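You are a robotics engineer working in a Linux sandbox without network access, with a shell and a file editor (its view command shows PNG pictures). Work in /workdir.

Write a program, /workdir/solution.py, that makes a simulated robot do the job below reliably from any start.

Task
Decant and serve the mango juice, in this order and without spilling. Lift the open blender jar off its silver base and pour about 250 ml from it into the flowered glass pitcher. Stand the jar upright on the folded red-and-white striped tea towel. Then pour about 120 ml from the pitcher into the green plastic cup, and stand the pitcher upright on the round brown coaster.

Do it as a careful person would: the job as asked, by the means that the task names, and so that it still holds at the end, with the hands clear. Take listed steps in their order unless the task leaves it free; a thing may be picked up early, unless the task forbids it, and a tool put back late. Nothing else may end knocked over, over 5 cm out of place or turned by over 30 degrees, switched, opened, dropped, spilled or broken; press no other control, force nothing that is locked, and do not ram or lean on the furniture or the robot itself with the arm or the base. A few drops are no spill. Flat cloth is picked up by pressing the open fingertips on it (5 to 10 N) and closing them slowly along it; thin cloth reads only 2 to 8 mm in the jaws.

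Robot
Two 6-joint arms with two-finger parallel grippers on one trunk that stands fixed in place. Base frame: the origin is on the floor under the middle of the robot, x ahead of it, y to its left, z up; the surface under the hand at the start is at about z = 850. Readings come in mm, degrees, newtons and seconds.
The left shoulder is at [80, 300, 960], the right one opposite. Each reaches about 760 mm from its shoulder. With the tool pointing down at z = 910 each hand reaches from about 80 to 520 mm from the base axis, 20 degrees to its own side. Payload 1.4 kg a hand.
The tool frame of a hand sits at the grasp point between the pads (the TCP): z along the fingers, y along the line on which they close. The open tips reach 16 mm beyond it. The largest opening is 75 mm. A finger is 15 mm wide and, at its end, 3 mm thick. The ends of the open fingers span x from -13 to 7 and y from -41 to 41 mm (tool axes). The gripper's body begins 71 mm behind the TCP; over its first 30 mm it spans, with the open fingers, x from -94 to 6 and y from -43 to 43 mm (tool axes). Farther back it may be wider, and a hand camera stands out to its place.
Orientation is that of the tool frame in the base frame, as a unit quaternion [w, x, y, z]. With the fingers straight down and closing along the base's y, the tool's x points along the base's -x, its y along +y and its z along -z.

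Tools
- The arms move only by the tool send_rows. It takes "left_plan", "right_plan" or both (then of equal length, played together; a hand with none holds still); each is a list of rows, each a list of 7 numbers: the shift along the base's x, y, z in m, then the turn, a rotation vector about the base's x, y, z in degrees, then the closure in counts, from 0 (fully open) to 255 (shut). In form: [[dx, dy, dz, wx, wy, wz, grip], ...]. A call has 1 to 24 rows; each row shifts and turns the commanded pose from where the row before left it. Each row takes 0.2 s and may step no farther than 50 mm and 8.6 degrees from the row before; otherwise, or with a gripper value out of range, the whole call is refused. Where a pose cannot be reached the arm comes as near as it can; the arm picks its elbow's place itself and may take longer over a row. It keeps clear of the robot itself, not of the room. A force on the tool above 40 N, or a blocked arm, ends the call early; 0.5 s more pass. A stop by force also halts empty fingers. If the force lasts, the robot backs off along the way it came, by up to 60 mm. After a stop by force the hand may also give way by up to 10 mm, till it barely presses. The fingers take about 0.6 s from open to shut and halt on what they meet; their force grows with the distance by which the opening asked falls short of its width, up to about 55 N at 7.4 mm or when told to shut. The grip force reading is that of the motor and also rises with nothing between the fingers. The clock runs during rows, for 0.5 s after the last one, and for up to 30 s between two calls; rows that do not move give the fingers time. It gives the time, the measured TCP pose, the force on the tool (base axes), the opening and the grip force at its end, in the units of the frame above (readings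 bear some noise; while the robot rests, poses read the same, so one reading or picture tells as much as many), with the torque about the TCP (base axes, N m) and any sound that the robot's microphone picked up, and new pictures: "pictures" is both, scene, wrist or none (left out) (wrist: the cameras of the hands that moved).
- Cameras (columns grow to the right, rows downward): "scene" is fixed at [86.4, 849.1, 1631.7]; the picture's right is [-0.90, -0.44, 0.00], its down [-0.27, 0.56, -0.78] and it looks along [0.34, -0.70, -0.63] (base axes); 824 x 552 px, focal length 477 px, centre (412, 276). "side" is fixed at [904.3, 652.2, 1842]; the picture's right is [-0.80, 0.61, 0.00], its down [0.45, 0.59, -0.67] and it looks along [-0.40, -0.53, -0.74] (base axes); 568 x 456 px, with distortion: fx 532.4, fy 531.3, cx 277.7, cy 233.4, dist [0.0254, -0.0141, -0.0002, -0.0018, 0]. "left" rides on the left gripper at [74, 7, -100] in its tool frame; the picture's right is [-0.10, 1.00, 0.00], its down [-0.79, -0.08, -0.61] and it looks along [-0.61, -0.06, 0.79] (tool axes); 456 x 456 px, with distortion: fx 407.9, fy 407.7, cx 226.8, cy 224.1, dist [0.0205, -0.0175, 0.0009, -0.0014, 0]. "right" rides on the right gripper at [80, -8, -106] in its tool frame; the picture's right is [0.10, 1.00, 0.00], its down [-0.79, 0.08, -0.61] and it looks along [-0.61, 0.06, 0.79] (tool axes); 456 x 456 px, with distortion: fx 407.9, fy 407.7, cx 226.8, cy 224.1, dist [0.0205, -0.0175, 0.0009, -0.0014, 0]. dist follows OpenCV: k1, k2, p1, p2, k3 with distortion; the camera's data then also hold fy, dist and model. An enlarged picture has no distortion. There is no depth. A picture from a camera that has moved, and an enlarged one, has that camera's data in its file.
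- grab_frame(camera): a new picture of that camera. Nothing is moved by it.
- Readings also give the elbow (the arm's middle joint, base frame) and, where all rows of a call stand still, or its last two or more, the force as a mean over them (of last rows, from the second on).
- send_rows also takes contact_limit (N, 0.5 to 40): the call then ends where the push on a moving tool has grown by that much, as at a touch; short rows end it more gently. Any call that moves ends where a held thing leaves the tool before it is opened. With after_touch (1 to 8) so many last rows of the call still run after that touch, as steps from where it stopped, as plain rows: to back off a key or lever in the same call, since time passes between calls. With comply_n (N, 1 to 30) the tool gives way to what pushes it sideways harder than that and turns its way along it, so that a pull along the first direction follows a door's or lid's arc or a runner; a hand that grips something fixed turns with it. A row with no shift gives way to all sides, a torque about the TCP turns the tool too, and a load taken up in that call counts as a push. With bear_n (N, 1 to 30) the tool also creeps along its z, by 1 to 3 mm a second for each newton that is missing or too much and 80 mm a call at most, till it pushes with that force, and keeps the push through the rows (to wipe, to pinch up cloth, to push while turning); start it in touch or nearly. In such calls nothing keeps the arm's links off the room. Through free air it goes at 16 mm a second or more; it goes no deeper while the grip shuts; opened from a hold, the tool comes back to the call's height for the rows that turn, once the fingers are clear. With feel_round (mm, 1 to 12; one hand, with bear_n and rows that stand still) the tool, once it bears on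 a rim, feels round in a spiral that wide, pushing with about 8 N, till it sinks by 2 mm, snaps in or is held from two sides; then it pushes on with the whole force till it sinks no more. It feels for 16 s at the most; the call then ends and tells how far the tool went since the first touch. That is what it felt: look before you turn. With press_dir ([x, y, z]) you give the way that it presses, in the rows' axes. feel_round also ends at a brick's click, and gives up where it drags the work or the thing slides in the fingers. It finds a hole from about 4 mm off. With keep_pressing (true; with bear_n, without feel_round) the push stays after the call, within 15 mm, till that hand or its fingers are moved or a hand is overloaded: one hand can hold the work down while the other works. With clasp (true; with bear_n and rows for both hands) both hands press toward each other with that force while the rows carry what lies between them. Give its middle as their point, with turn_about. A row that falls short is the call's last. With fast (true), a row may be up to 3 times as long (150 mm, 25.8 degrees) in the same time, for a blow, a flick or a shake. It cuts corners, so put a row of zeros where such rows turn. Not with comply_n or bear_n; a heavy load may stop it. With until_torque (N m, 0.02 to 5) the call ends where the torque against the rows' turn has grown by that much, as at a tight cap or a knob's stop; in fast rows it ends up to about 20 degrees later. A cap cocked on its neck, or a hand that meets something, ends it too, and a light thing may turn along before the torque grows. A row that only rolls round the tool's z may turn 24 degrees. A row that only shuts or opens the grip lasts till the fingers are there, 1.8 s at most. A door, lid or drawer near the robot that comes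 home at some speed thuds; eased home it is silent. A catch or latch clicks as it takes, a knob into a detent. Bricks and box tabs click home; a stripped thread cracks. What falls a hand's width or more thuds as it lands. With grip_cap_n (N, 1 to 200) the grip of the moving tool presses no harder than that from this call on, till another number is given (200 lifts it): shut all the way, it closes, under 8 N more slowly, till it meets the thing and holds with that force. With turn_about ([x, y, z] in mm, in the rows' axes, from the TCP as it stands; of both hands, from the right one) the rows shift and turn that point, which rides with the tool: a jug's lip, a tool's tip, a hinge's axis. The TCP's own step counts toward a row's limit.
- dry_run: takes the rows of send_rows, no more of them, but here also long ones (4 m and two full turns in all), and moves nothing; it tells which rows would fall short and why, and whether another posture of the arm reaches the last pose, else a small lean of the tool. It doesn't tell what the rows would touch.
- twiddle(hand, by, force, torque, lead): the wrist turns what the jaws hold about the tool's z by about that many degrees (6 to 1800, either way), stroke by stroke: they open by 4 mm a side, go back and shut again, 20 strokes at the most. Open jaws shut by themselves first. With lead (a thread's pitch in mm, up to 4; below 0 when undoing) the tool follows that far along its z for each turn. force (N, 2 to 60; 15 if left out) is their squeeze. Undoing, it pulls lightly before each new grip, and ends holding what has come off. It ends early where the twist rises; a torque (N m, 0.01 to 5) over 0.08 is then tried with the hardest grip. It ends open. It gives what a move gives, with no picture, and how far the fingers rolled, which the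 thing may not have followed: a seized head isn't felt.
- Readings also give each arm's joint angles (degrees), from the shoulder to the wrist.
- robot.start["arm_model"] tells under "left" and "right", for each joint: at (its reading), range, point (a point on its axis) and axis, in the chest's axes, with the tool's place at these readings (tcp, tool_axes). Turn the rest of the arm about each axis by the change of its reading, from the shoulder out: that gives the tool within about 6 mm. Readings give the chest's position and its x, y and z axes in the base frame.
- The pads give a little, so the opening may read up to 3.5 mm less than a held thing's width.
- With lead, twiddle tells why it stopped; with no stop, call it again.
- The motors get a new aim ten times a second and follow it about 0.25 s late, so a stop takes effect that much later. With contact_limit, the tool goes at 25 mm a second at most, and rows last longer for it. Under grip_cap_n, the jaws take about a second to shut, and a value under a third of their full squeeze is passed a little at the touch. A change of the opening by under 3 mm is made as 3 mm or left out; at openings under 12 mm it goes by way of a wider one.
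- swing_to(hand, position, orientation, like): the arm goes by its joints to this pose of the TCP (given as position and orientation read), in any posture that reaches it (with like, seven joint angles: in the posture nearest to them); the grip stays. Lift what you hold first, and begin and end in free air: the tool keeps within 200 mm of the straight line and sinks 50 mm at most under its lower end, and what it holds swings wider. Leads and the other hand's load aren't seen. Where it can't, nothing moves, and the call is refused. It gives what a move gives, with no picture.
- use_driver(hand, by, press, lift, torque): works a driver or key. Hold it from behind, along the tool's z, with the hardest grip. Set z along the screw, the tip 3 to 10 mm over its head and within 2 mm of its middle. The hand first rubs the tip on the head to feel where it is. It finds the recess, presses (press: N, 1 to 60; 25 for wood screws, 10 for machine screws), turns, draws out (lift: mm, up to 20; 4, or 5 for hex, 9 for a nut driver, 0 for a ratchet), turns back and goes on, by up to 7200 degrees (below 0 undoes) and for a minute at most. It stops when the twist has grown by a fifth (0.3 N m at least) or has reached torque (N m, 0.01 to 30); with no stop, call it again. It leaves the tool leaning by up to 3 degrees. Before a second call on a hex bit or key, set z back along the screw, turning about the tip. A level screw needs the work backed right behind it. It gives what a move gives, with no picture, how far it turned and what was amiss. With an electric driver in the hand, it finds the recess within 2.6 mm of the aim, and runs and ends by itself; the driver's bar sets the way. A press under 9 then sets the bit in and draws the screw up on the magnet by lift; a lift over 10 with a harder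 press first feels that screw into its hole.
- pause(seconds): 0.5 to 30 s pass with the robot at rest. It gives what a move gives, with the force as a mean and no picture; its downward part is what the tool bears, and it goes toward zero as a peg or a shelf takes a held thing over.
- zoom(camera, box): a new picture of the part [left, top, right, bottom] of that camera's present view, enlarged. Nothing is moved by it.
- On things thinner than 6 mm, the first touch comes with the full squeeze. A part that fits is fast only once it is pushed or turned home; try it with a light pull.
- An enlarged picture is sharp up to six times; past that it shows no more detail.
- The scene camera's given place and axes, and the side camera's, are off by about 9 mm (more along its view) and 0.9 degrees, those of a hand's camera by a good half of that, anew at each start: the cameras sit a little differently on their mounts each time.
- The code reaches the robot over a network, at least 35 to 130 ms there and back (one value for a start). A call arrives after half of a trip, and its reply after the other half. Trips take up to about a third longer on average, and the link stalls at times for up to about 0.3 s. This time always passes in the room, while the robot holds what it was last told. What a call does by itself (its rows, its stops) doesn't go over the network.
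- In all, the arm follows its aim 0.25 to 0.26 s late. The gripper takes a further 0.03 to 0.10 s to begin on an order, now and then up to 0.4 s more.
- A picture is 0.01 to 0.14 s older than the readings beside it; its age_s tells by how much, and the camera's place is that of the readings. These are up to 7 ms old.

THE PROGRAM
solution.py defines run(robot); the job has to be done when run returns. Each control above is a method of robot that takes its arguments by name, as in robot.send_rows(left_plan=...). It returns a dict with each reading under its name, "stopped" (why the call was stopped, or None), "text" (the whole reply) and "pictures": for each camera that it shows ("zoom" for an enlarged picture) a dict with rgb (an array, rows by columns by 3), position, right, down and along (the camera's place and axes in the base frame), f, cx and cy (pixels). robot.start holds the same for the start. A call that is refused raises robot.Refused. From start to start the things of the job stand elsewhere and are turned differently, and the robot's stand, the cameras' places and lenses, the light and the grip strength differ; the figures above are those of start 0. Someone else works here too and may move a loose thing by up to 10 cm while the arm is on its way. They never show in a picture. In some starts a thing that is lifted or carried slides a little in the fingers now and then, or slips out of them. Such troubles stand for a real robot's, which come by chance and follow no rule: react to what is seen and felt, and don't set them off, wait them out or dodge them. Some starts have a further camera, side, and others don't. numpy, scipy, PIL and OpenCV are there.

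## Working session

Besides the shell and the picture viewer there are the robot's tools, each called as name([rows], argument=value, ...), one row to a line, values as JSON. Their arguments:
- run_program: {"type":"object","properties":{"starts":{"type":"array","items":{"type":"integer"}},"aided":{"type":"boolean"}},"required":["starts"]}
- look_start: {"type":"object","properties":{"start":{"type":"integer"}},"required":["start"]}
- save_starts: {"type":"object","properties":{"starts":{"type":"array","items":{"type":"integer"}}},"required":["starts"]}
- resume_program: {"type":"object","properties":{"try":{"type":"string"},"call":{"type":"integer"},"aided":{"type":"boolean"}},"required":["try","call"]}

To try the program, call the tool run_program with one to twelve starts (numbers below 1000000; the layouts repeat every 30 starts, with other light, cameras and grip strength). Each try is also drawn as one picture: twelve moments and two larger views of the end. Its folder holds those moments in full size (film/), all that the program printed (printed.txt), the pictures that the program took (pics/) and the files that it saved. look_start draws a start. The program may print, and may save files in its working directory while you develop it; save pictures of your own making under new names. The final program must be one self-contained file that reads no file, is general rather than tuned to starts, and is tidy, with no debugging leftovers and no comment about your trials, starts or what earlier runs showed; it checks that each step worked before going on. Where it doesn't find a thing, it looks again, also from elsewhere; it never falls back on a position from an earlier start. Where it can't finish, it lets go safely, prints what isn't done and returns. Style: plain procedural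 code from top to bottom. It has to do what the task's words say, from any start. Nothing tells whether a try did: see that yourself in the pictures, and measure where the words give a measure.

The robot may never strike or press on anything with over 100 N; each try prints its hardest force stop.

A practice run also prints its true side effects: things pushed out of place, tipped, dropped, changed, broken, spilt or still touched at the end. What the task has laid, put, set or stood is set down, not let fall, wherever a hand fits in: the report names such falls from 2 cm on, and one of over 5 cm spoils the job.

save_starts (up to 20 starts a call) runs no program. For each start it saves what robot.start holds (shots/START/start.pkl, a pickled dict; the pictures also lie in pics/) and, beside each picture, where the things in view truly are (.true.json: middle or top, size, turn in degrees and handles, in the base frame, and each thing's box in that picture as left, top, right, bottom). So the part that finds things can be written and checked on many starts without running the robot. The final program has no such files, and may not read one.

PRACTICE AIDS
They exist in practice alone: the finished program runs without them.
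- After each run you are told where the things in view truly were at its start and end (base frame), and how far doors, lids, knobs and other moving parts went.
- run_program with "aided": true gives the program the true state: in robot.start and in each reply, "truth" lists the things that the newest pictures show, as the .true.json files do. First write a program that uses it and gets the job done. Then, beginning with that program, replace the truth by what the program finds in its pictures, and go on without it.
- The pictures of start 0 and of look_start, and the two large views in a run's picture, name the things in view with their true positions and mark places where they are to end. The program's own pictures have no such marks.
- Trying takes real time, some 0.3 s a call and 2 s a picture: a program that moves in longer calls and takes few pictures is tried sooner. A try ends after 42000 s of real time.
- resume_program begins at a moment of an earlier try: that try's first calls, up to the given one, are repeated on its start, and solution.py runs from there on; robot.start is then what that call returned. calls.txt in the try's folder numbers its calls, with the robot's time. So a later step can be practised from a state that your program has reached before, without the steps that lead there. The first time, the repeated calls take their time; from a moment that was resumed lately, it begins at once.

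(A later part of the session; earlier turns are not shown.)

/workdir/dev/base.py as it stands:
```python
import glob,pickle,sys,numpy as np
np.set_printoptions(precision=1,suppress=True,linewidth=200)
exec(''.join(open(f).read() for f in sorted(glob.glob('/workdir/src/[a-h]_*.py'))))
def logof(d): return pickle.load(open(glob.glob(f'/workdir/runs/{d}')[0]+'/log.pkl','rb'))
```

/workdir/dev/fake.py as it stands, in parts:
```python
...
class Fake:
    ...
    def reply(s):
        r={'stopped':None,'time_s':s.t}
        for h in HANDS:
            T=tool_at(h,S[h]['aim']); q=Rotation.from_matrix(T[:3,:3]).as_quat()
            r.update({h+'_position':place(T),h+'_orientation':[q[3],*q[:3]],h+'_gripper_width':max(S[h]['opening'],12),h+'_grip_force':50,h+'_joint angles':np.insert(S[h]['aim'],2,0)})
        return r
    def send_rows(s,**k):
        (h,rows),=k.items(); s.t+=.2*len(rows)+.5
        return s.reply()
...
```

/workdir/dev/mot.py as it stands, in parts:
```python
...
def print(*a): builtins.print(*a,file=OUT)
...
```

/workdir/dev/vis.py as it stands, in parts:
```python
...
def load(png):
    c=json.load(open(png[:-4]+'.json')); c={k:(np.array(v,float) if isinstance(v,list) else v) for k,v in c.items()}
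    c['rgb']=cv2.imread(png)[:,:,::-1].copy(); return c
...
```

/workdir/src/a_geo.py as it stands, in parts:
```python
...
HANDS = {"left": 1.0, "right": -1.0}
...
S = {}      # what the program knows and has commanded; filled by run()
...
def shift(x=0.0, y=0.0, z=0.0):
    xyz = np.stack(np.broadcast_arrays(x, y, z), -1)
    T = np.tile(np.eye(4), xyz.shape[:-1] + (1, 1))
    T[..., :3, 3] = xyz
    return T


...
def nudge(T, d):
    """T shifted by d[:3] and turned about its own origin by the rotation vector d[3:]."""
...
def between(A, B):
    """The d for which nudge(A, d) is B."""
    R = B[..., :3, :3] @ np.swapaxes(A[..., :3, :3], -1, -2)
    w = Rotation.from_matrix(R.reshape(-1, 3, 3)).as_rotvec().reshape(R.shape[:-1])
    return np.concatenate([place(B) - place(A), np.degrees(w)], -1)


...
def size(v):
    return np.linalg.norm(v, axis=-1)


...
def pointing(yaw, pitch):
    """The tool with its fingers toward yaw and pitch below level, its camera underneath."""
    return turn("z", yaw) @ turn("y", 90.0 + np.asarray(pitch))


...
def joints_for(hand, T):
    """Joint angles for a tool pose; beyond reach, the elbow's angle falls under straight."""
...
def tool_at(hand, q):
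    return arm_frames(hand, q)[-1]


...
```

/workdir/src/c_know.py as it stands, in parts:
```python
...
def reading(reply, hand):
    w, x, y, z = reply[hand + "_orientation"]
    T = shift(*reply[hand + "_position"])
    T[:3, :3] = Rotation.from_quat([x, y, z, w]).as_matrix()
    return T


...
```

```bash
cd /workdir && export OMP_NUM_THREADS=1 && cat > /tmp/a.py <<'EOF'
exec(open('/workdir/dev/base.py').read())
for d in sorted(glob.glob('/workdir/runs/013_*')):
    L=pickle.load(open(d+'/log.pkl','rb'))['log']; prev={}; R=[]
    for e in L:
        if e['m']=='zoom': continue
        r=e['reply']
        if r['stopped']: break
        for h in HANDS:
            C=e['arms'][h]['command']; dd=between(reading(r,h),C); q=np.delete(r[h+'_joint angles'],2)
            if h+'_plan' in e['kw'] and h in prev:
                rows=np.array(e['kw'][h+'_plan'])
                R.append((size(dd[:3]),e['call'],e['arms'][h]['holds'],e['stack'][-5:-3],len(rows),'before',round(size(prev[h][:3])),dd,'cmd',rows[:,:3].sum(0)*1000,'last',rows[-1,:3]*1000,round(e['arms'][h]['load'][3],1),r[h+'_force']))
            prev[h]=dd
    print(d)
    for r in sorted(R,key=lambda r:-r[0])[:5]: print('  ',round(r[0]),*r[1:])
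EOF
python /tmp/a.py
python - <<'EOF'
import pickle
for d in ('012_start16','012_start27'):
    L=pickle.load(open(f'/workdir/runs/{d}/log.pkl','rb')); L=L['log'] if isinstance(L,dict) else L
    print(type(L[-1]),[type(x) for x in L[-1]] if isinstance(L[-1],tuple) else L[-1].keys())
EOF
```

```text
/workdir/runs/013_start0
   150 293 pitcher ['grip_and_lift', 'slide'] 14 before 134 [-24.6 -10.1 148.1  12.5 -18.3   0.8] cmd [-17.9  -9.5 129.9] last [-1.  -0.5  5.5] 11.2 [-2.6, -0.7, -14.3]
   134 289 pitcher ['grip_and_lift', 'slide'] 6 before 130 [ -8.5  -1.6 133.3  12.2 -14.6   0.7] cmd [-2.4 -1.3 19.7] last [-0.3 -0.1  2.2] 11.2 [1.0, 0.8, -13.7]
   133 140 jar ['put', 'slide'] 19 before 122 [-40.7   7.4 126.  -10.6 -24.8  -2. ] cmd [-67.9   6.6  35.4] last [-2.4  0.2  0.5] 9.9 [17.4, -4.8, -4.7]
   130 288 pitcher ['grip_and_lift', 'slide'] 4 before 105 [ -5.6  -0.9 130.2  11.5 -15.    0.5] cmd [-4.  -1.2 26.9] last [-0.8 -0.3  5. ] 11.2 [-1.1, 0.9, -13.7]
   122 136 jar ['grip_and_lift', 'slide'] 9 before 121 [-30.1   5.7 118.3  -9.4 -23.5  -1.9] cmd [-3.   0.8 18.2] last [-0.2  0.1  1.1] 9.9 [-6.1, 1.2, -10.8]
/workdir/runs/013_start10
   136 98 jar ['put', 'slide'] 18 before 126 [-30.9   5.4 132.5 -11.1 -25.3  -0.7] cmd [-65.5   7.   33.3] last [-2.5  0.2  0.5] 10.0 [12.9, -3.0, -5.1]
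   126 94 jar ['grip_and_lift', 'slide'] 9 before 122 [-23.    3.1 124.   -9.9 -23.7  -0.6] cmd [-2.9  0.8 18.2] last [-0.2  0.1  1.1] 10.0 [-21.7, 5.9, -16.7]
   122 93 jar ['grip_and_lift', 'slide'] 4 before 98 [-19.5   4.  120.3  -9.8 -23.2  -0.5] cmd [-7.2  1.4 27.5] last [-1.5  0.3  5.1] 10.0 [-3.3, 1.2, -8.4]
   115 272 pitcher ['tilt_to', 'slide'] 15 before 112 [-31.7  -2.7 110.8   5.7 -29.    0.7] cmd [-49.9 -24.9 -28.2] last [-2.4 -1.1  0.6] 9.5 [5.9, 0.1, -8.5]
   112 271 pitcher ['tilt_to', 'slide'] 19 before 104 [-28.8  -4.6 108.3   6.1 -25.7  -0.4] cmd [-68.7 -34.  -13.8] last [-3.1 -1.5 -1.8] 10.8 [7.9, 1.9, -10.6]
/workdir/runs/013_start12
   129 105 jar ['put', 'slide'] 20 before 123 [-23.2   3.1 126.7  -9.8 -23.1  -0.8] cmd [-59.    4.1  23.3] last [-2.4  0.2  0.6] 8.7 [12.4, -2.8, -6.9]
   123 101 jar ['grip_and_lift', 'slide'] 8 before 111 [-19.8   3.5 121.1  -7.9 -20.8  -0.3] cmd [-3.   0.8 18.3] last [-0.2  0.1  1.3] 8.7 [-9.1, 2.8, -13.1]
   122 109 jar ['travel', 'go'] 16 before 129 [ -7.5  -9.1 121.8   3.  -20.4  -1.5] cmd [-92.3 240.1 -21.5] last [-1.4  9.3  1. ] 8.7 [-6.8, -2.9, -13.0]
   114 112 jar ['tilt_to', 'slide'] 17 before 86 [ -8.8 -12.7 113.4  15.5 -13.5  -0.4] cmd [ -3.7 -86.2  65.9] last [-0.9 -3.3  2.1] 8.7 [9.5, 9.1, -5.9]
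   111 100 jar ['grip_and_lift', 'slide'] 4 before 89 [-15.4   2.3 109.7  -7.4 -19.5  -0.6] cmd [-5.1  0.8 23.4] last [-1.1  0.2  4.5] 8.7 [-11.5, 3.1, -10.5]
/workdir/runs/013_start27
   130 127 jar ['grip_and_lift', 'slide'] 8 before 126 [-18.4  -0.1 128.4  -5.9 -23.5  -0.3] cmd [-3.1  0.3 18.2] last [-0.2  0.   1.3] 10.1 [-10.8, 0.3, -13.3]
   126 126 jar ['grip_and_lift', 'slide'] 4 before 102 [-18.4   1.7 124.6  -5.1 -22.   -0. ] cmd [-6.9  0.  28.7] last [-1.4  0.   5.3] 10.1 [-17.4, 2.2, -15.8]
   102 125 jar ['grip_and_lift', 'slide'] 4 before 76 [-10.4   0.3 101.9  -3.7 -17.9   0.1] cmd [-5.1 -0.2 28.6] last [-1.1 -0.   5.4] 8.1 [-7.8, 0.4, -11.5]
   76 124 jar ['grip_and_lift', 'slide'] 4 before 45 [ -4.8   0.4  75.7  -2.3 -12.9   0.1] cmd [-3.  -0.5 32.6] last [-0.7 -0.1  6. ] 6.1 [-9.3, 1.1, -9.2]
   45 123 jar ['grip_and_lift', 'slide'] 4 before 8 [-2.3  0.4 45.1 -0.6 -6.8  0.1] cmd [ 1.3 -3.7 43.9] last [-0.5 -0.2  8.8] 3.5 [-4.7, -0.3, -5.3]
/workdir/runs/013_start3
   142 84 jar ['put', 'slide'] 18 before 130 [-42.5   2.5 135.4  -8.5 -25.9  -1.9] cmd [-69.9   2.   36.5] last [-2.6  0.1  0.6] 10.1 [11.1, -1.8, -6.4]
   134 79 jar ['grip_and_lift', 'slide'] 4 before 110 [-29.5   1.9 130.8  -7.6 -24.6  -1.8] cmd [-9.2  0.8 27.5] last [-1.9  0.2  5.2] 10.1 [-4.5, 1.3, -9.5]
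   130 80 jar ['grip_and_lift', 'slide'] 8 before 134 [-31.4   1.1 126.3  -7.5 -24.1  -2. ] cmd [-2.9  0.5 18.4] last [-0.2  0.   1.3] 10.1 [-14.1, 2.6, -14.1]
   116 249 pitcher ['grip_and_lift', 'slide'] 4 before 99 [  9.2  -8.4 114.9 -15.6 -20.1  -0.1] cmd [-0.7 -0.1 25.1] last [-0.2  0.   4.7] 10.7 [5.5, -3.6, -14.0]
   114 254 pitcher ['grip_and_lift', 'slide'] 15 before 113 [ -9.3   2.5 113.7 -14.4 -18.8  -0. ] cmd [-18.   10.2 132.1] last [-0.9  0.5  5.2] 10.7 [1.8, -1.6, -13.0]
/workdir/runs/013_start5
   135 120 jar ['put', 'slide'] 19 before 123 [-44.9   7.2 126.6 -10.4 -25.2  -2.4] cmd [-68.3   7.4  39.6] last [-2.4  0.2  0.5] 10.3 [14.0, -3.5, -5.0]
   125 115 jar ['grip_and_lift', 'slide'] 4 before 105 [-32.    4.4 120.5  -9.1 -23.5  -2.4] cmd [-8.8  1.5 24.7] last [-1.7  0.3  4.5] 10.3 [-0.2, -0.1, -9.3]
   123 116 jar ['grip_and_lift', 'slide'] 8 before 125 [-33.1   5.1 118.7  -9.3 -23.6  -2.3] cmd [-3.4  1.  17.8] last [-0.3  0.1  1.3] 10.3 [-8.9, 2.4, -11.7]
   105 114 jar ['grip_and_lift', 'slide'] 4 before 82 [-23.2   3.2 102.3  -7.4 -19.5  -1.7] cmd [-7.7  1.2 25.9] last [-1.5  0.3  4.7] 8.2 [-1.1, 0.4, -8.5]
   98 122 jar ['approach', 'go'] 13 before 135 [-25.7   8.9  94.5 -13.6 -21.3  -2.6] cmd [-143.4  -28.9  -58.3] last [-9.3 -1.9 -3.8] 10.3 [7.3, -2.8, -6.8]
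<class 'dict'> dict_keys(['call', 'real', 'm', 'stack', 'reply', 'arms'])
<class 'dict'> dict_keys(['call', 'real', 'm', 'stack', 'reply', 'arms'])
```

```bash
cd /workdir && export OMP_NUM_THREADS=1 && cat > /tmp/a.py <<'EOF'
exec(open('/workdir/dev/base.py').read())
L=logof('013_start27')['log']
C={h:L[126]['arms'][h]['command'].tolist() for h in HANDS}
open('/workdir/dev/exp_head.py','w').write(open('/workdir/src/a_geo.py').read()+f'''
np.set_printoptions(precision=1,suppress=True,linewidth=200)
C={{h:np.array(v) for h,v in {C!r}.items()}}
def reading(reply, hand):
    w, x, y, z = reply[hand + "_orientation"]
    T = shift(*reply[hand + "_position"])
    T[:3, :3] = Rotation.from_quat([x, y, z, w]).as_matrix()
    return T
def go(h,T,n=3,say=True,**kw):
    d=between(C[h],T); n=max(n,int(size(d[:3])/30)+1,int(size(d[3:])/6)+1); C[h]=T
    r=S['robot'].send_rows(**{{h+'_plan':[[*map(float,d/n*[.001,.001,.001,1,1,1]),255]]*n}},**kw)
    e=between(reading(r,h),T); q=np.delete(r[h+'_joint angles'],2)
    if say or r['stopped']: print(h[0],(r['stopped'] or '')[:48],round(size(e[:3])),round(size(e[3:]),1),joints_for(h,T)-q,np.array(r[h+'_force']).round())
    S['last']=r
    return r['stopped']
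''')
EOF
python /tmp/a.py; cat dev/exp_head.py > solution.py; cat >> solution.py <<'EOF'
def run(robot):
    S['robot']=robot
    for k in range(16):
        if go('left',nudge(C['left'],[2.8,0,-20,0.9,3.6,0]),say=k>5): break
    go('right',shift(400,-330,1050)@pointing(0,35),20,say=False)
    go('right',shift(430,-330,930)@pointing(0,35),12)
    for k in range(16):
        if go('right',nudge(C['right'],[-3,0,-15,0,2.5,0])): break
EOF
```

```text
(no output)
```

resume_program(try="013_start27", call=130)

```text
start 27: the program ran to its end; ended at 237 s after 23 calls; force stops 1, the hardest at 43 N; side effects: blender jar is still touched; picture: runs/018_start27/film.png
truly, at the start (base frame, mm): blender jar middle [777.0, 270.0, 1116.0], turned 123.0 degrees; flowered glass pitcher middle [591.0, 60.0, 958.0], turned -173.0 degrees; folded tea towel middle [413.0, 502.0, 858.0], turned -84.0 degrees; plastic cup middle [412.0, -114.0, 900.0], turned -84.0 degrees; coaster middle [386.0, 259.0, 853.0], turned -42.0 degrees; drinking glass middle [640.0, -320.0, 912.0], turned -50.0 degrees; drinking glass middle [625.0, -200.0, 912.0], turned -70.0 degrees; drinking glass middle [650.0, -450.0, 912.0], turned -30.0 degrees; blender speed dial middle [695.0, 250.0, 936.0], turned to 0.0 degrees (shut 0.0, open 120.0); pulse button middle [703.0, 270.0, 902.0], slid to -0.0 (shut 0.0, open 3.0); drinking glass middle [635.0, -80.0, 912.0], turned -90.0 degrees; mango middle [718.0, 498.0, 883.0], turned -28.0 degrees; blender base middle [790.0, 250.0, 931.0], turned -90.0 degrees; right counter cupboard door middle [364.0, -293.0, 485.0], turned to 0.0 degrees (shut 0.0, open 108.0); left counter cupboard door middle [364.0, 193.0, 485.0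], turned to 0.0 degrees (shut 0.0, open 108.0); mango middle [750.0, 577.0, 884.0], turned -20.0 degrees
truly, at the end (base frame, mm): blender jar middle [790.0, 269.0, 1122.0], turned 120.0 degrees; flowered glass pitcher middle [591.0, 60.0, 958.0], turned -173.0 degrees; folded tea towel middle [413.0, 502.0, 858.0], turned -84.0 degrees; plastic cup middle [412.0, -114.0, 900.0], turned -84.0 degrees; coaster middle [386.0, 259.0, 853.0], turned -42.0 degrees; blender speed dial middle [695.0, 250.0, 936.0], turned to 0.0 degrees (shut 0.0, open 120.0); blender base middle [790.0, 250.0, 931.0], turned -90.0 degrees; drinking glass middle [640.0, -320.0, 912.0], turned -50.0 degrees; pulse button middle [703.0, 269.0, 902.0], slid to -0.0 (shut 0.0, open 3.0); drinking glass middle [625.0, -200.0, 912.0], turned -70.0 degrees; drinking glass middle [650.0, -450.0, 912.0], turned -30.0 degrees; mango middle [718.0, 498.0, 883.0], turned -28.0 degrees; mango middle [750.0, 577.0, 884.0], turned -20.0 degrees; drinking glass middle [635.0, -80.0, 912.0], turned -90.0 degrees; green tray middle [781.0, 564.0, 864.0], turned -115.0 degrees; right counter cupboard door middle [364.0, -293.0, 485.0], turned to 0.0 degrees (shut 0.0, open 108.0)
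truly, parts that move: blender speed dial turns from 0 (shut) to 120 (open) degrees: 0 at the start, 0 to 0 on the way, 0 at the end; pulse button slides from 0 (shut) to 3 (open) mm: -0 at the start, -0 to -0 on the way, -0 at the end; right counter cupboard door turns from 0 (shut) to 108 (open) degrees: 0 at the start, 0 to 0 on the way, 0 at the end; left counter cupboard door turns from 0 (shut) to 108 (open) degrees: 0 at the start, 0 to 0 on the way, 0 at the end
l  4 1.2 [ 0.2  0.8 -1.6  0.5 -0.5 -1.3] [-2. -0. -2.]
l  17 3.9 [ 0.2  2.2 -2.3  2.8 -0.5 -1.6] [-9.  1. -2.]
l  36 6.9 [ 0.1  3.6 -2.9  5.  -0.4 -1.6] [-4.  1.  1.]
l  57 9.4 [-0.   4.1 -1.1  5.5 -0.1 -1.4] [ 3. -0.  7.]
l  77 12.7 [ 0.1  5.4 -1.6  8.1  0.2 -1.3] [-9.  1.  3.]
l  99 16.7 [-0.1  6.4 -1.6 11.   0.1 -1.3] [-12.   1.   4.]
l stopped in row 3 (left hand): the arm was blocke 135 26.3 [  0.1  11.7 -11.1  24.   -0.3  -2.6] [-5.  1. -4.]
r  7 1.1 [-0.1  0.8  0.4 -0.5 -0.   0.6] [-0. -1.  3.]
r  5 1.1 [-0.   0.8  0.   0.2 -0.2  0.3] [-3. -1.  1.]
r  7 1.2 [ 0.1  1.2 -0.   0.   0.   0.3] [-3.  1.  2.]
r  6 1.3 [ 0.   1.2 -0.3  0.2 -0.1  0.4] [ 0. -2.  2.]
r  4 0.8 [-0.   1.1 -0.4 -0.  -0.1  0.4] [-2.  1.  2.]
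r  15 2.2 [-0.1  3.  -0.1 -0.9 -0.2  0.3] [-11.   0.  11.]
r  28 3.5 [-0.   5.1  0.4 -2.  -0.   0.2] [-18.   0.  22.]
r  40 4.5 [ 0.   7.2  1.  -3.7  0.2  0.1] [-22.   1.  30.]
r stopped in row 2 (right hand): the force on the  62 7.2 [ 0.2 11.4  1.  -5.1  0.7 -0. ] [-3. -0.  5.]
```

```bash
cd /workdir && export OMP_NUM_THREADS=1 && cat > /tmp/a.py <<'EOF'
exec(open('/workdir/dev/base.py').read())
L=logof('013_start27')['log']; C=L[126]['arms']['left']['command']
Q=[[5.1,45.9,44.3,0.9,127.4,7.7],[5.1,45.9,43.3,2.2,127.4,7.6],[5.1,45.8,42.9,2.7,127.4,7.6],[5.1,45.8,42,3.7,127.4,7.5],[5.1,45.6,40.7,4.6,127.4,7.5],[5.1,45.5,39.9,5.8,127.4,7.5],[5.1,45.5,38.6,7.1,127.4,7.5],[5.1,45.6,38.3,7.3,127.5,7.5]]
for k,q in enumerate(Q): print(k,joints_for('left',nudge(C,[-2*(k+1),0,4*(k+1),0,0,0]))-q)
q0=np.array([5.1,45.7,45.3,-0.2,127.4,7.7])
print('014',joints_for('left',nudge(C,[-10.9,-.8,15.5,-.7,-2.4,-.2]))-q0)
print('017',joints_for('left',nudge(C,[-12-10.9,-.7,24+15.5,0,0,0]))-joints_for('left',nudge(C,[-12,0,24,0,0,0])))
for d in sorted(glob.glob('/workdir/runs/01[23]_*')):
    L=pickle.load(open(d+'/log.pkl','rb'))['log'] if '013' in d else pickle.load(open(d+'/log.pkl','rb')); R=[]
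    L=L['log'] if isinstance(L,dict) else L
    for e in L:
        if 'arms' not in e or 'left_position' not in e['reply']: continue
        r=e['reply']
        for h in HANDS:
            if 'command' not in e['arms'][h]: continue
            C=e['arms'][h]['command']; dd=between(reading(r,h),C); q=np.delete(r[h+'_joint angles'],2)
            if r['stopped']: print('   STOP',h,e['call'],e['stack'][-5:-3],round(size(dd[:3])),joints_for(h,C)-q,r[h+'_gripper_width'])
            else: R.append(np.r_[size(dd[:3]),size(dd[3:]),joints_for(h,C)-q])
        if r['stopped']: break
    R=np.array(R); print(d[-12:],abs(R).max(0),R[R[:,0].argmax()])
EOF
python /tmp/a.py
```

```text
0 [ -0.1  -3.6  -5.5 -12.4   0.2   4.7]
1 [ -0.1  -3.7  -5.2 -12.8   0.2   4.8]
2 [ -0.   -3.7  -5.6 -12.4   0.3   4.8]
3 [ -0.   -3.8  -5.6 -12.4   0.3   4.9]
4 [  0.   -3.6  -5.3 -12.3   0.3   4.9]
5 [  0.   -3.5  -5.5 -12.5   0.3   4.9]
6 [  0.   -3.4  -5.4 -12.7   0.3   4.9]
7 [  0.1  -3.4  -6.4 -11.8   0.3   4.9]
014 [  0.1  -6.2  -2.6 -14.5   0.3   5.3]
017 [ 0.2 -1.3 -1.7  3.   0.2 -0.1]
s/012_start1 [160.5  26.9   1.    6.    5.4  15.7   4.3   6.5] [160.5  26.9   0.1  -6.   -2.9 -15.7  -0.5  -5.6]
/012_start10 [143.6  26.8   0.7   6.    4.8  14.8   2.2   5.3] [143.6  22.6  -0.   -5.2  -3.1 -13.1   0.1  -3.2]
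/012_start13 [137.4  26.    0.9   6.2   5.6  14.3   3.7   8.1] [137.4  24.4   0.1  -5.1  -3.  -14.3   0.5   4.4]
   STOP left 205 ['grip_and_lift', 'grip_and_lift'] 1 [-0.   0.5 -0.7  0.9 -0.6 -0.7] 42.1
   STOP right 205 ['grip_and_lift', 'grip_and_lift'] 161 [  0.1  -5.9  -4.5 -15.9   0.1   3.7] 11.9
/012_start16 [150.3  28.8   0.6   6.    4.5  15.5   2.5   6.2] [150.3  28.8   0.3  -6.   -3.4 -15.5  -0.    5.8]
/012_start18 [129.7  26.6   0.9   6.1   5.1  14.2   2.6   5.9] [129.7  19.7   0.2  -4.8  -3.9 -10.7  -0.    3.7]
s/012_start2 [141.4  29.    0.6   5.9   4.5  15.9   3.5   5.7] [141.4  29.    0.3  -5.9  -2.8 -15.7  -0.1   5.7]
/012_start22 [152.3  25.2   1.1   6.1   3.9  15.3   1.6   6.3] [152.3  25.2  -0.2  -6.1  -2.2 -15.3  -0.5  -5.8]
/012_start23 [154.5  23.3   0.8   6.    4.6  14.4   5.1   5.3] [154.5  23.3   0.   -6.   -2.5 -14.   -1.8  -5.3]
   STOP left 52 ['grip_and_lift', 'grip_and_lift'] 134 [ -0.   -4.5  -4.  -12.7   0.3   3.3] 27.7
   STOP right 52 ['grip_and_lift', 'grip_and_lift'] 2 [-0.3 -0.1 -0.1  0.1 -0.3  0.3] 75.1
/012_start27 [20.9  6.8  0.8  1.2  1.2  2.9  0.9  3.8] [20.9  6.8 -0.2  0.7  0.1  2.9  0.8 -3.8]
/012_start29 [156.1  27.6   1.2   5.4   9.3  15.2   5.    6.3] [156.1  27.6  -0.4  -5.4  -4.6 -14.7  -0.6  -5.5]
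s/012_start5 [142.7  27.8   0.8   5.9   3.9  14.6   1.1   6.1] [142.7  22.3  -0.1  -5.1  -2.7 -14.1  -0.2  -3.4]
s/012_start8 [153.1  23.6   1.1   6.1   3.7  14.4   3.3   5.7] [153.1  23.2   0.   -6.1  -2.1 -14.2  -1.8  -5.4]
s/013_start0 [150.5  27.    0.8   6.2   4.4  15.2   3.3   7.3] [150.5  22.2  -0.   -5.6  -4.4 -12.9  -0.4   2.8]
/013_start10 [136.1  29.5   1.    6.1   3.5  16.1   4.2   7.1] [136.1  27.6   0.2  -6.1  -2.5 -14.9   0.3   5.2]
/013_start12 [128.8  25.1   0.4   5.6   5.   13.5   1.9   5.4] [128.8  25.1   0.1  -5.6  -3.  -13.    0.2   4.4]
   STOP left 131 ['put', 'slide'] 166 [  0.4  -6.   -4.4 -18.6   0.5   6.3] 13.5
   STOP right 131 ['put', 'slide'] 2 [-0.  -0.1  0.4  0.2 -0.2  0.5] 75.1
/013_start27 [129.7  24.3   0.8   3.9   5.8  12.1   0.8   4.7] [129.7  24.3  -0.1  -3.2  -5.8 -12.1   0.2   4.7]
s/013_start3 [141.9  27.4   1.    5.8   4.4  15.    2.4   6. ] [141.9  27.4   0.3  -5.8  -3.1 -15.   -0.    4.8]
s/013_start5 [134.6  27.4   1.    6.    3.9  14.9   2.5   5.4] [134.6  27.4   0.3  -6.   -2.6 -14.9  -0.4   4.9]
```

```bash
cd /workdir && cat dev/exp_head.py > solution.py; cat >> solution.py <<'EOF'
def run(robot):
    S['robot']=robot; h='right'
    go(h,shift(400,-330,1050)@pointing(0,50),20,say=False)
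    for pitch,x,zero,step in ((50,470,0,1.5),(50,470,4,1.5),(40,540,0,1.5)):
        go(h,shift(x,-330,930)@pointing(0,pitch),12,say=False)
        T=shift(x,-330,868)@pointing(0,pitch); go(h,T,8,say=False); q=joints_for(h,T); print('test',pitch,zero)
        for k in range(4,22):
            T=tool_at(h,q+sag(h,q,np.array([0,0,0,-step*k]))); d=between(C[h],T); C[h]=T; n=max(3,int(size(d[:3])/30)+1)
            r=robot.send_rows(right_plan=[[*map(float,d/n*[.001,.001,.001,1,1,1]),255]]*n+[[0,0,0,0,0,0,255]]*zero)
            e=between(reading(r,h),T); print(' ',step*k,(r['stopped'] or '')[:52],round(size(e[:3])),round(size(e[3:]),1),joints_for(h,T)-np.delete(r[h+'_joint angles'],2),round(r[h+'_position'][2]),round(size(np.array(r[h+'_force']))))
            if r['stopped']: C[h]=reading(r,h); break
EOF
```

```text
(no output)
```

resume_program(try="013_start27", call=130)

```text
start 27: the program ran to its end; ended at 299 s after 59 calls; force stops 0; side effects: blender jar is still touched; picture: runs/019_start27/film.png
truly, at the start (base frame, mm): blender jar middle [777.0, 270.0, 1116.0], turned 123.0 degrees; flowered glass pitcher middle [591.0, 60.0, 958.0], turned -173.0 degrees; folded tea towel middle [413.0, 502.0, 858.0], turned -84.0 degrees; plastic cup middle [412.0, -114.0, 900.0], turned -84.0 degrees; coaster middle [386.0, 259.0, 853.0], turned -42.0 degrees; drinking glass middle [640.0, -320.0, 912.0], turned -50.0 degrees; drinking glass middle [625.0, -200.0, 912.0], turned -70.0 degrees; drinking glass middle [650.0, -450.0, 912.0], turned -30.0 degrees; blender speed dial middle [695.0, 250.0, 936.0], turned to 0.0 degrees (shut 0.0, open 120.0); pulse button middle [703.0, 270.0, 902.0], slid to -0.0 (shut 0.0, open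 3.0); drinking glass middle [635.0, -80.0, 912.0], turned -90.0 degrees; mango middle [718.0, 498.0, 883.0], turned -28.0 degrees; blender base middle [790.0, 250.0, 931.0], turned -90.0 degrees; right counter cupboard door middle [364.0, -293.0, 485.0], turned to 0.0 degrees (shut 0.0, open 108.0); left counter cupboard door middle [364.0, 193.0, 485.0], turned to 0.0 degrees (shut 0.0, open 108.0); mango middle [750.0, 577.0, 884.0], turned -20.0 degrees
truly, at the end (base frame, mm): blender jar middle [774.0, 272.0, 1129.0], turned 121.0 degrees; flowered glass pitcher middle [591.0, 60.0, 958.0], turned -173.0 degrees; folded tea towel middle [413.0, 502.0, 858.0], turned -84.0 degrees; plastic cup middle [412.0, -114.0, 900.0], turned -84.0 degrees; coaster middle [386.0, 259.0, 853.0], turned -42.0 degrees; drinking glass middle [640.0, -320.0, 912.0], turned -50.0 degrees; drinking glass middle [625.0, -200.0, 912.0], turned -70.0 degrees; drinking glass middle [650.0, -450.0, 912.0], turned -30.0 degrees; blender speed dial middle [695.0, 250.0, 936.0], turned to 0.0 degrees (shut 0.0, open 120.0); blender base middle [790.0, 250.0, 931.0], turned -90.0 degrees; pulse button middle [703.0, 270.0, 902.0], slid to -0.0 (shut 0.0, open 3.0); drinking glass middle [635.0, -80.0, 912.0], turned -90.0 degrees; mango middle [718.0, 498.0, 883.0], turned -28.0 degrees; tea strainer middle [850.0, -350.0, 874.0], turned -90.0 degrees; mango middle [750.0, 577.0, 884.0], turned -20.0 degrees; green tray middle [781.0, 564.0, 864.0], turned -115.0 degrees
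truly, parts that move: blender speed dial turns from 0 (shut) to 120 (open) degrees: 0 at the start, 0 to 0 on the way, 0 at the end; pulse button slides from 0 (shut) to 3 (open) mm: -0 at the start, -0 to -0 on the way, -0 at the end; right counter cupboard door turns from 0 (shut) to 108 (open) degrees: 0 at the start, 0 to 0 on the way, 0 at the end; left counter cupboard door turns from 0 (shut) to 108 (open) degrees: 0 at the start, 0 to 0 on the way, 0 at the end
108 20.8 [-0.1  5.3  4.1 11.4  0.2 -0.1] 866 19
  19.5  116 22.4 [-0.3  5.6  4.4 12.4  0.2 -0.1] 865 18
  21.0  123 23.7 [-0.2  5.8  4.9 13.   0.2 -0.1] 864 21
  22.5  130 25.3 [-0.3  6.   5.2 14.1  0.3 -0.1] 862 21
  24.0  137 26.7 [-0.2  6.1  5.5 15.1  0.3 -0.1] 860 21
  25.5  145 28.9 [-0.1  6.7  5.5 16.7  0.4 -0.1] 860 22
  27.0  153 30.6 [-0.3  7.1  5.8 17.7  0.3 -0.1] 859 24
  28.5  161 32.3 [-0.3  7.5  6.1 18.7  0.3 -0.1] 859 24
  30.0  169 34.0 [-0.2  7.8  6.5 19.7  0.5 -0.1] 858 26
  31.5  178 35.8 [-0.2  8.2  6.8 20.7  0.4 -0.1] 858 28
test 50 4
  6.0  40 7.4 [-0.2  2.1  1.4  3.9  0.1 -0.1] 870 7
  7.5  49 9.1 [-0.2  2.4  1.8  4.8  0.1 -0.1] 870 8
  9.0  58 10.9 [-0.2  2.9  2.1  6.   0.2 -0.1] 870 9
  10.5  67 12.7 [-0.2  3.3  2.3  7.   0.2 -0.1] 869 12
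  12.0  75 14.1 [-0.3  3.6  2.9  7.6  0.2 -0.1] 868 12
  13.5  83 15.9 [-0.3  4.   3.1  8.8  0.2 -0.1] 868 14
  15.0  92 17.5 [-0.4  4.4  3.4  9.7  0.2 -0.2] 867 16
  16.5  101 19.5 [-0.3  4.9  3.6 11.   0.2 -0.2] 867 17
  18.0  109 21.2 [-0.3  5.4  3.8 12.1  0.3 -0.1] 866 18
  19.5  115 22.6 [-0.4  5.7  4.  12.9  0.2 -0.2] 865 19
  21.0  123 24.1 [-0.4  5.9  4.5 13.6  0.2 -0.1] 863 20
  22.5  131 25.9 [-0.4  6.2  4.8 14.7  0.3 -0.2] 863 21
  24.0  137 27.1 [-0.4  6.2  5.2 15.8  0.3 -0.1] 860 21
  25.5  146 28.9 [-0.3  6.7  5.4 16.9  0.4 -0.1] 859 22
  27.0  154 30.7 [-0.3  7.1  5.7 18.   0.4 -0.1] 859 23
  28.5  162 32.5 [-0.2  7.5  5.9 19.   0.4 -0.1] 859 25
  30.0  170 34.3 [-0.2  7.8  6.4 20.1  0.5 -0.1] 858 25
  31.5  178 36.0 [-0.4  8.2  6.7 21.   0.5 -0.1] 858 27
test 40 0
  6.0  50 9.2 [-0.2  2.4  1.2  5.6 -0.2 -0. ] 870 9
  7.5  62 11.5 [-0.1  3.   1.3  7.1 -0.1 -0. ] 870 8
  9.0  73 13.5 [-0.1  3.4  1.7  8.4 -0.1  0.1] 869 9
  10.5  84 15.6 [-0.2  3.9  2.1  9.6 -0.  -0. ] 868 12
  12.0  95 17.5 [-0.2  4.3  2.6 10.5 -0.   0.1] 867 13
  13.5  106 19.5 [-0.2  4.8  3.  11.9  0.  -0. ] 867 14
  15.0  117 21.8 [-0.3  5.2  3.3 13.3 -0.  -0. ] 866 16
  16.5  128 24.0 [-0.2  5.7  3.6 14.7  0.1  0.1] 866 16
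  18.0  139 26.0 [-0.2  6.2  3.9 16.   0.2  0.1] 865 17
  19.5  148 27.8 [-0.2  6.6  4.2 17.   0.2  0.1] 863 18
  21.0  157 29.7 [-0.1  6.9  4.6 18.1  0.4  0.1] 861 20
  22.5  166 31.5 [-0.2  7.1  5.  19.5  0.3  0.1] 859 21
  24.0  176 33.7 [-0.1  7.5  5.3 20.8  0.3  0.1] 857 22
  25.5  186 35.8 [-0.2  7.9  5.6 22.3  0.3  0.1] 856 22
  27.0  196 38.0 [-0.1  8.4  6.  23.6  0.4  0.1] 856 24
  28.5 stopped in row 3 (right hand): the arm was blocked ( 229 45.5 [-0.1  9.7  6.1 29.7  0.6 -0.1] 874 4
```

```bash
cd /workdir && tail -3 runs/019_start27/printed.txt; head -12 runs/019_start27/printed.txt; tail -3 runs/019_start27/calls.txt; cat runs/018_start27/printed.txt | head -8; ls runs/019_start27 runs/019_start27/pics | head -20
```

```text
  25.5  186 35.8 [-0.2  7.9  5.6 22.3  0.3  0.1] 856 22
  27.0  196 38.0 [-0.1  8.4  6.  23.6  0.4  0.1] 856 24
  28.5 stopped in row 3 (right hand): the arm was blocked ( 229 45.5 [-0.1  9.7  6.1 29.7  0.6 -0.1] 874 4
test 50 0
  6.0  39 7.1 [-0.2  2.1  1.6  3.5  0.3 -0. ] 870 8
  7.5  48 8.8 [-0.1  2.4  1.9  4.4  0.3 -0. ] 870 8
  9.0  57 10.5 [-0.2  2.8  2.4  5.4  0.1 -0.1] 870 10
  10.5  66 12.3 [-0.2  3.2  2.7  6.3  0.  -0.1] 869 12
  12.0  75 14.0 [-0.2  3.6  2.9  7.5  0.1 -0.1] 869 14
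  13.5  83 15.5 [-0.3  4.   3.4  8.2  0.  -0.1] 868 13
  15.0  91 17.3 [-0.2  4.4  3.6  9.2  0.2 -0.1] 867 15
  16.5  100 19.1 [-0.3  4.8  4.  10.3  0.1 -0.1] 867 17
  18.0  108 20.8 [-0.1  5.3  4.1 11.4  0.2 -0.1] 866 19
  19.5  116 22.4 [-0.3  5.6  4.4 12.4  0.2 -0.1] 865 18
  21.0  123 23.7 [-0.2  5.8  4.9 13.   0.2 -0.1] 864 21
187 296.6 s send_rows
188 297.8 s send_rows
189 299.4 s send_rows
l  4 1.2 [ 0.2  0.8 -1.6  0.5 -0.5 -1.3] [-2. -0. -2.]
l  17 3.9 [ 0.2  2.2 -2.3  2.8 -0.5 -1.6] [-9.  1. -2.]
l  36 6.9 [ 0.1  3.6 -2.9  5.  -0.4 -1.6] [-4.  1.  1.]
l  57 9.4 [-0.   4.1 -1.1  5.5 -0.1 -1.4] [ 3. -0.  7.]
l  77 12.7 [ 0.1  5.4 -1.6  8.1  0.2 -1.3] [-9.  1.  3.]
l  99 16.7 [-0.1  6.4 -1.6 11.   0.1 -1.3] [-12.   1.   4.]
l stopped in row 3 (left hand): the arm was blocke 135 26.3 [  0.1  11.7 -11.1  24.   -0.3  -2.6] [-5.  1. -4.]
r  7 1.1 [-0.1  0.8  0.4 -0.5 -0.   0.6] [-0. -1.  3.]
runs/019_start27:
calls.txt
film
film.png
pics
printed.txt
solution.py

runs/019_start27/pics:
155_zoom.json
155_zoom.png
```

```bash
cd /workdir && cat dev/exp_head.py > solution.py; cat >> solution.py <<'EOF'
def run(robot):
    S['robot']=robot; h='left'
    def do(tag,ds):
        for d in ds: C[h]=nudge(C[h],d)
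        r=robot.send_rows(left_plan=[[*map(float,np.array(d)*[.001,.001,.001,1,1,1]),255] for d in ds])
        e=between(reading(r,h),C[h]); print(tag,r['stopped'] or '',round(size(e[:3])),round(size(e[3:]),1),joints_for(h,C[h])-np.delete(r[h+'_joint angles'],2),r[h+'_position'])
        if r['stopped']: raise StopIteration
    Z=[0]*6; rel=np.array([2,0,-12,0.3,1.5,0])
    try:
        for k in range(3): do('small',[[-1,0,2,0,0,0]]*4)
        do('release',[[-8.9,0,13.9,0,0,0],[-2,-.7,1.6,0,0,0],Z,Z,rel])
        do('release',[-rel]+[[-4,0,1.2,0,-.1,0]]*15+[Z,Z,rel])
        do('down',[[0,0,-5,0,0,0]]*4)
        do('release',[-rel]+[[0,0,10,0,0,0]]*3+[Z,Z,rel])
        do('down',[[0,0,-10,0,0,0]]*3)
        do('release0',[-rel]+[[0,0,10,0,0,0]]*3+[rel])
        do('down',[[0,0,-10,0,0,0]]*3)
        do('zeros',[-rel]+[[0,0,10,0,0,0]]*3+[Z]*5)
        do('down',[[0,0,-10,0,0,0]]*3)
        do('plain',[[0,0,10,0,0,0]]*3)
        do('down',[[0,0,-10,0,0,0]]*3)
        do('plain',[[0,0,25,0,0,0]]*2)
    except StopIteration: pass
    h='right'
    go(h,shift(400,-330,1050)@pointing(0,50),20,say=False)
    go(h,shift(540,-330,930)@pointing(0,40),12,say=False)
    T=shift(540,-330,868)@pointing(0,40); go(h,T,8,say=False); q=joints_for(h,T)
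    for f in (15,24,27,30):
        if go(h,tool_at(h,q+sag(h,q,np.array([0,0,0,-f])))): print(S['last']['stopped']); break
EOF
```

```text
(no output)
```

resume_program(try="013_start27", call=130)

```text
start 27: the program ran to its end; ended at 226 s after 11 calls; force stops 0; side effects: blender jar is still touched; picture: runs/020_start27/film.png
truly, at the start (base frame, mm): blender jar middle [777.0, 270.0, 1116.0], turned 123.0 degrees; flowered glass pitcher middle [591.0, 60.0, 958.0], turned -173.0 degrees; folded tea towel middle [413.0, 502.0, 858.0], turned -84.0 degrees; plastic cup middle [412.0, -114.0, 900.0], turned -84.0 degrees; coaster middle [386.0, 259.0, 853.0], turned -42.0 degrees; drinking glass middle [640.0, -320.0, 912.0], turned -50.0 degrees; drinking glass middle [625.0, -200.0, 912.0], turned -70.0 degrees; drinking glass middle [650.0, -450.0, 912.0], turned -30.0 degrees; blender speed dial middle [695.0, 250.0, 936.0], turned to 0.0 degrees (shut 0.0, open 120.0); pulse button middle [703.0, 270.0, 902.0], slid to -0.0 (shut 0.0, open 3.0); drinking glass middle [635.0, -80.0, 912.0], turned -90.0 degrees; mango middle [718.0, 498.0, 883.0], turned -28.0 degrees; blender base middle [790.0, 250.0, 931.0], turned -90.0 degrees; right counter cupboard door middle [364.0, -293.0, 485.0], turned to 0.0 degrees (shut 0.0, open 108.0); left counter cupboard door middle [364.0, 193.0, 485.0], turned to 0.0 degrees (shut 0.0, open 108.0); mango middle [750.0, 577.0, 884.0], turned -20.0 degrees
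truly, at the end (base frame, mm): blender jar middle [759.0, 275.0, 1133.0], turned 121.0 degrees; flowered glass pitcher middle [591.0, 60.0, 958.0], turned -173.0 degrees; folded tea towel middle [413.0, 502.0, 858.0], turned -84.0 degrees; plastic cup middle [412.0, -114.0, 900.0], turned -84.0 degrees; coaster middle [386.0, 259.0, 853.0], turned -42.0 degrees; drinking glass middle [640.0, -320.0, 912.0], turned -50.0 degrees; drinking glass middle [625.0, -200.0, 912.0], turned -70.0 degrees; drinking glass middle [650.0, -450.0, 912.0], turned -30.0 degrees; drive coupling middle [790.0, 250.0, 993.0], turned to -0.0 degrees (shut 0.0, open 360.0); safety pin middle [790.0, 212.0, 1000.0], slid to -0.0 (shut 0.0, open 5.0); blender speed dial middle [695.0, 250.0, 936.0], turned to 0.0 degrees (shut 0.0, open 120.0); blender base middle [789.0, 250.0, 931.0], turned -90.0 degrees; pulse button middle [703.0, 270.0, 902.0], slid to -0.0 (shut 0.0, open 3.0); drinking glass middle [635.0, -80.0, 912.0], turned -90.0 degrees; mango middle [718.0, 498.0, 883.0], turned -28.0 degrees; tea strainer middle [850.0, -350.0, 874.0], turned -90.0 degrees
truly, parts that move: blender speed dial turns from 0 (shut) to 120 (open) degrees: 0 at the start, 0 to 0 on the way, 0 at the end; pulse button slides from 0 (shut) to 3 (open) mm: -0 at the start, -0 to -0 on the way, -0 at the end; right counter cupboard door turns from 0 (shut) to 108 (open) degrees: 0 at the start, 0 to 0 on the way, 0 at the end; left counter cupboard door turns from 0 (shut) to 108 (open) degrees: 0 at the start, 0 to 0 on the way, 0 at the end; drive coupling turns from 0 (shut) to 360 (open) degrees: -0 at the start, -0 to -0 on the way, -0 at the end; safety pin slides from 0 (shut) to 5 (open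) mm: -0 at the start, -0 to -0 on the way, -0 at the end
small  132 24.8 [ -0.1  -3.6  -5.3 -12.6   0.2   4.8] [727.9, 336.9, 1159.8]
small  133 25.0 [ -0.   -3.9  -4.9 -12.9   0.3   4.8] [725.9, 337.6, 1166.5]
small  135 25.1 [  0.   -3.8  -5.7 -12.3   0.2   4.8] [723.4, 337.9, 1173.0]
release stopped in row 5 (left hand): the arm was blocked; the commanded pose is now the measured one 162 29.8 [  0.3  -5.2  -6.  -15.3   0.    5.1] [714.6, 340.3, 1149.2]
r  116 21.3 [-0.1  5.5  3.5 12.2  0.1  0.7] [ 0. -2. 14.]
r  175 33.4 [-0.1  7.9  5.2 20.2  0.2  0.6] [ 2. -1. 21.]
r  194 37.4 [-0.1  8.6  6.2 22.6  0.3  0.6] [-2. -0. 23.]
r stopped in row 3 (right hand): the arm was block 234 46.4 [-0.  10.3  6.5 29.5  0.5  0.6] [-8.  1.  8.]
stopped in row 3 (right hand): the arm was blocked (hand on something outside); the commanded pose is now the measured one
```

```bash
cd /workdir && sed -n '130,137p' runs/020_start27/calls.txt; cat dev/exp_head.py > solution.py; cat >> solution.py <<'EOF'
def run(robot):
    S['robot']=robot; h='left'; lead=np.array([-20,0,130,-6,-24,0.])
    def do(tag,ds):
        for d in ds: C[h]=nudge(C[h],d)
        r=robot.send_rows(left_plan=[[*map(float,np.array(d)*[.001,.001,.001,1,1,1]),255] for d in ds])
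        e=between(reading(r,h),C[h])
        if tag: print(tag,'STOP' if r['stopped'] else '',r['time_s'],round(size(e[:3])),round(size(e[3:]),1),joints_for(h,C[h])-np.delete(r[h+'_joint angles'],2),r[h+'_position'],r[h+'_force'])
        if r['stopped'] and tag:
            for k in range(5): r=do('',[lead/20]*4)
            print('   back',r['stopped'],r[h+'_position']); C[h]=nudge(reading(r,h),lead)
        return r
    Z=[0]*6
    for k in range(3): do('small',[[-1,0,2,0,0,0]]*4)
    do('fast short',[[-4,0,7,0,0,0]])
    do('down',[[0,0,-8,0,0,0]]*2)
    do('side',[[0,-10,0,0,0,0]]*2)
    do('in',[[-10,0,0,0,0,0]]*2)
    do('slow long',[[-1,0,2,0,0,0]]*10)
    do('still',[Z]*10)
    do('down',[[0,0,-8,0,0,0]]*2)
    do('fast',[[0,0,8,0,0,0]]*2)
    do('down',[[0,0,-8,0,0,0]]*2)
    do('fast zeros',[[0,0,8,0,0,0]]*2+[Z]*8)
EOF
```

```text
130 205.2 s zoom
131 206.6 s send_rows
132 207.9 s send_rows
133 209.2 s send_rows
134 211.3 s send_rows
135 215.9 s send_rows
136 218.9 s send_rows
137 221.0 s send_rows
```

resume_program(try="013_start27", call=130)

```text
start 27: the program ran to its end; ended at 253 s after 33 calls; force stops 0; side effects: blender jar is still touched; picture: runs/021_start27/film.png
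truly, at the start (base frame, mm): blender jar middle [777.0, 270.0, 1116.0], turned 123.0 degrees; flowered glass pitcher middle [591.0, 60.0, 958.0], turned -173.0 degrees; folded tea towel middle [413.0, 502.0, 858.0], turned -84.0 degrees; plastic cup middle [412.0, -114.0, 900.0], turned -84.0 degrees; coaster middle [386.0, 259.0, 853.0], turned -42.0 degrees; drinking glass middle [640.0, -320.0, 912.0], turned -50.0 degrees; drinking glass middle [625.0, -200.0, 912.0], turned -70.0 degrees; drinking glass middle [650.0, -450.0, 912.0], turned -30.0 degrees; blender speed dial middle [695.0, 250.0, 936.0], turned to 0.0 degrees (shut 0.0, open 120.0); pulse button middle [703.0, 270.0, 902.0], slid to -0.0 (shut 0.0, open 3.0); drinking glass middle [635.0, -80.0, 912.0], turned -90.0 degrees; mango middle [718.0, 498.0, 883.0], turned -28.0 degrees; blender base middle [790.0, 250.0, 931.0], turned -90.0 degrees; right counter cupboard door middle [364.0, -293.0, 485.0], turned to 0.0 degrees (shut 0.0, open 108.0); left counter cupboard door middle [364.0, 193.0, 485.0], turned to 0.0 degrees (shut 0.0, open 108.0); mango middle [750.0, 577.0, 884.0], turned -20.0 degrees
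truly, at the end (base frame, mm): blender jar middle [748.0, 257.0, 1171.0], turned 121.0 degrees; flowered glass pitcher middle [591.0, 60.0, 958.0], turned -173.0 degrees; folded tea towel middle [413.0, 502.0, 858.0], turned -84.0 degrees; plastic cup middle [412.0, -114.0, 900.0], turned -84.0 degrees; coaster middle [386.0, 259.0, 853.0], turned -42.0 degrees; drive coupling middle [790.0, 250.0, 993.0], turned to -0.0 degrees (shut 0.0, open 360.0); safety pin middle [790.0, 212.0, 1000.0], slid to -0.0 (shut 0.0, open 5.0); blender speed dial middle [695.0, 250.0, 936.0], turned to 0.0 degrees (shut 0.0, open 120.0); blender base middle [790.0, 250.0, 931.0], turned -90.0 degrees; pulse button middle [703.0, 270.0, 902.0], slid to -0.0 (shut 0.0, open 3.0); mango middle [718.0, 498.0, 883.0], turned -28.0 degrees; mango middle [750.0, 577.0, 884.0], turned -20.0 degrees; green tray middle [781.0, 564.0, 864.0], turned -115.0 degrees; mango middle [790.0, 651.0, 884.0], turned -32.0 degrees
truly, parts that move: blender speed dial turns from 0 (shut) to 120 (open) degrees: 0 at the start, 0 to 0 on the way, 0 at the end; pulse button slides from 0 (shut) to 3 (open) mm: -0 at the start, -0 to -0 on the way, -0 at the end; right counter cupboard door turns from 0 (shut) to 108 (open) degrees: 0 at the start, 0 to 0 on the way, 0 at the end; left counter cupboard door turns from 0 (shut) to 108 (open) degrees: 0 at the start, 0 to 0 on the way, 0 at the end; drive coupling turns from 0 (shut) to 360 (open) degrees: -0 at the start, -0 to -0 on the way, -0 at the end; safety pin slides from 0 (shut) to 5 (open) mm: -0 at the start, -0 to -0 on the way, -0 at the end
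small  206.6 132 24.8 [ -0.1  -3.6  -5.3 -12.6   0.2   4.8] [727.9, 336.9, 1159.8] [-14.0, 1.0, -15.3]
small  207.9 133 25.0 [ -0.   -3.9  -4.9 -12.9   0.3   4.8] [725.9, 337.6, 1166.5] [-12.3, 1.2, -14.4]
small  209.2 135 25.0 [  0.   -3.8  -5.7 -12.3   0.2   4.8] [723.4, 337.9, 1173.0] [-7.6, -0.1, -13.5]
fast short  210.1 138 25.5 [ -0.   -3.7  -6.2 -12.4   0.3   4.9] [720.7, 336.8, 1177.0] [-19.6, 2.3, -18.2]
down STOP 211.7 155 28.3 [  0.2  -5.6  -4.3 -15.3  -0.    4.7] [719.6, 340.5, 1143.9] [-7.5, 0.9, -4.3]
   back None [718.3, 341.7, 1159.8]
side  219.4 129 24.8 [  0.   -4.   -4.7 -12.8   0.7   4.8] [719.1, 319.9, 1162.0] [-18.1, 2.9, -17.5]
in STOP 220.9 144 26.1 [  0.2  -6.1  -3.5 -13.8   0.6   4.1] [703.9, 321.7, 1147.9] [-5.4, 1.5, -3.6]
   back None [702.5, 320.8, 1161.7]
slow long  230.1 136 25.4 [  0.3  -4.2  -5.4 -13.2   0.8   3.6] [697.3, 321.0, 1178.4] [-6.0, 1.8, -14.3]
still  232.7 135 25.3 [  0.3  -4.2  -5.3 -13.2   0.8   3.6] [697.4, 320.8, 1178.7] [-6.1, 1.8, -13.1]
down STOP 234.1 148 27.2 [  0.4  -5.8  -3.7 -15.4   0.5   3.3] [698.0, 322.3, 1150.4] [-8.5, 2.2, -8.2]
   back None [696.5, 322.5, 1167.9]
fast  241.8 127 23.9 [  0.3  -2.3  -7.8 -11.3   0.7   3.5] [697.6, 322.2, 1188.5] [-3.6, 0.7, -12.3]
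down STOP 243.3 149 26.3 [  0.4  -5.1  -5.7 -13.2   0.2   3.1] [701.6, 323.8, 1151.2] [-6.1, 1.3, -3.2]
   back None [700.0, 323.7, 1168.9]
fast zeros  252.5 125 23.6 [  0.2  -2.1  -8.2 -10.9   0.8   3.4] [702.0, 322.9, 1191.5] [-9.2, 2.1, -14.1]
```

```bash
cd /workdir && cat dev/exp_head.py > solution.py; cat >> solution.py <<'EOF'
def run(robot):
    S['robot']=robot; h='left'; lead=np.array([-20,0,134,-6,-24,0.])
    def do(tag,ds,**kw):
        for d in ds: C[h]=nudge(C[h],d)
        r=robot.send_rows(left_plan=[[*map(float,np.array(d)*[.001,.001,.001,1,1,1]),255] for d in ds],**kw)
        e=between(reading(r,h),C[h])
        if tag: print(tag,'STOP' if r['stopped'] else '',r['time_s'],round(size(e[:3])),(joints_for(h,C[h])-np.delete(r[h+'_joint angles'],2))[1:4],np.round(r[h+'_position']),np.round(r[h+'_force']))
        if r['stopped'] and tag:
            for k in range(5): r=do('',[lead/20]*4)
            C[h]=nudge(reading(r,h),lead)
            do('',[[0,0,max(1180-r[h+'_position'][2],0)/4,0,0,0]]*4)
        return r
    def joint(j,a,n=2):
        q=joints_for(h,C[h]); q[j]+=a; return [between(C[h],tool_at(h,q))/n]*n
    Z=[0]*6
    for k in range(4): do('',[[-1,0,2,0,0,0]]*4)
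    do('q2-',joint(1,-1.5)); do('q2+',joint(1,1.5))
    do('q4-',joint(3,-3)); do('q4+',joint(3,3))
    do('q3+',joint(2,2)); do('q3-',joint(2,-2))
    for k in range(5): do('in small',[[-3,0,0,0,0,0]]*2)
    do('out',[[10,0,0,0,0,0]]*2)
    do('in zeros',[[-10,0,0,0,0,0]]*2+[Z]*6)
    do('out',[[10,0,0,0,0,0]]*2)
    do('in back',[[-14,0,0,0,0,0]]*2+[Z,Z,[8,0,0,0,0,0],Z])
    do('out',[[10,0,0,0,0,0]]*2)
    do('in up',[[-10,0,0,0,0,0]]*2+[[0,0,6,0,0,0]]*2)
    do('in limit',[[-10,0,0,0,0,0]]*2,contact_limit=40)
    do('in long',[[-10,0,2,0,0,0]]*10)
    do('in',[[-10,0,0,0,0,0]]*2)
    do('down',[[0,0,-8,0,0,0]]*2)
EOF
```

```text
(no output)
```

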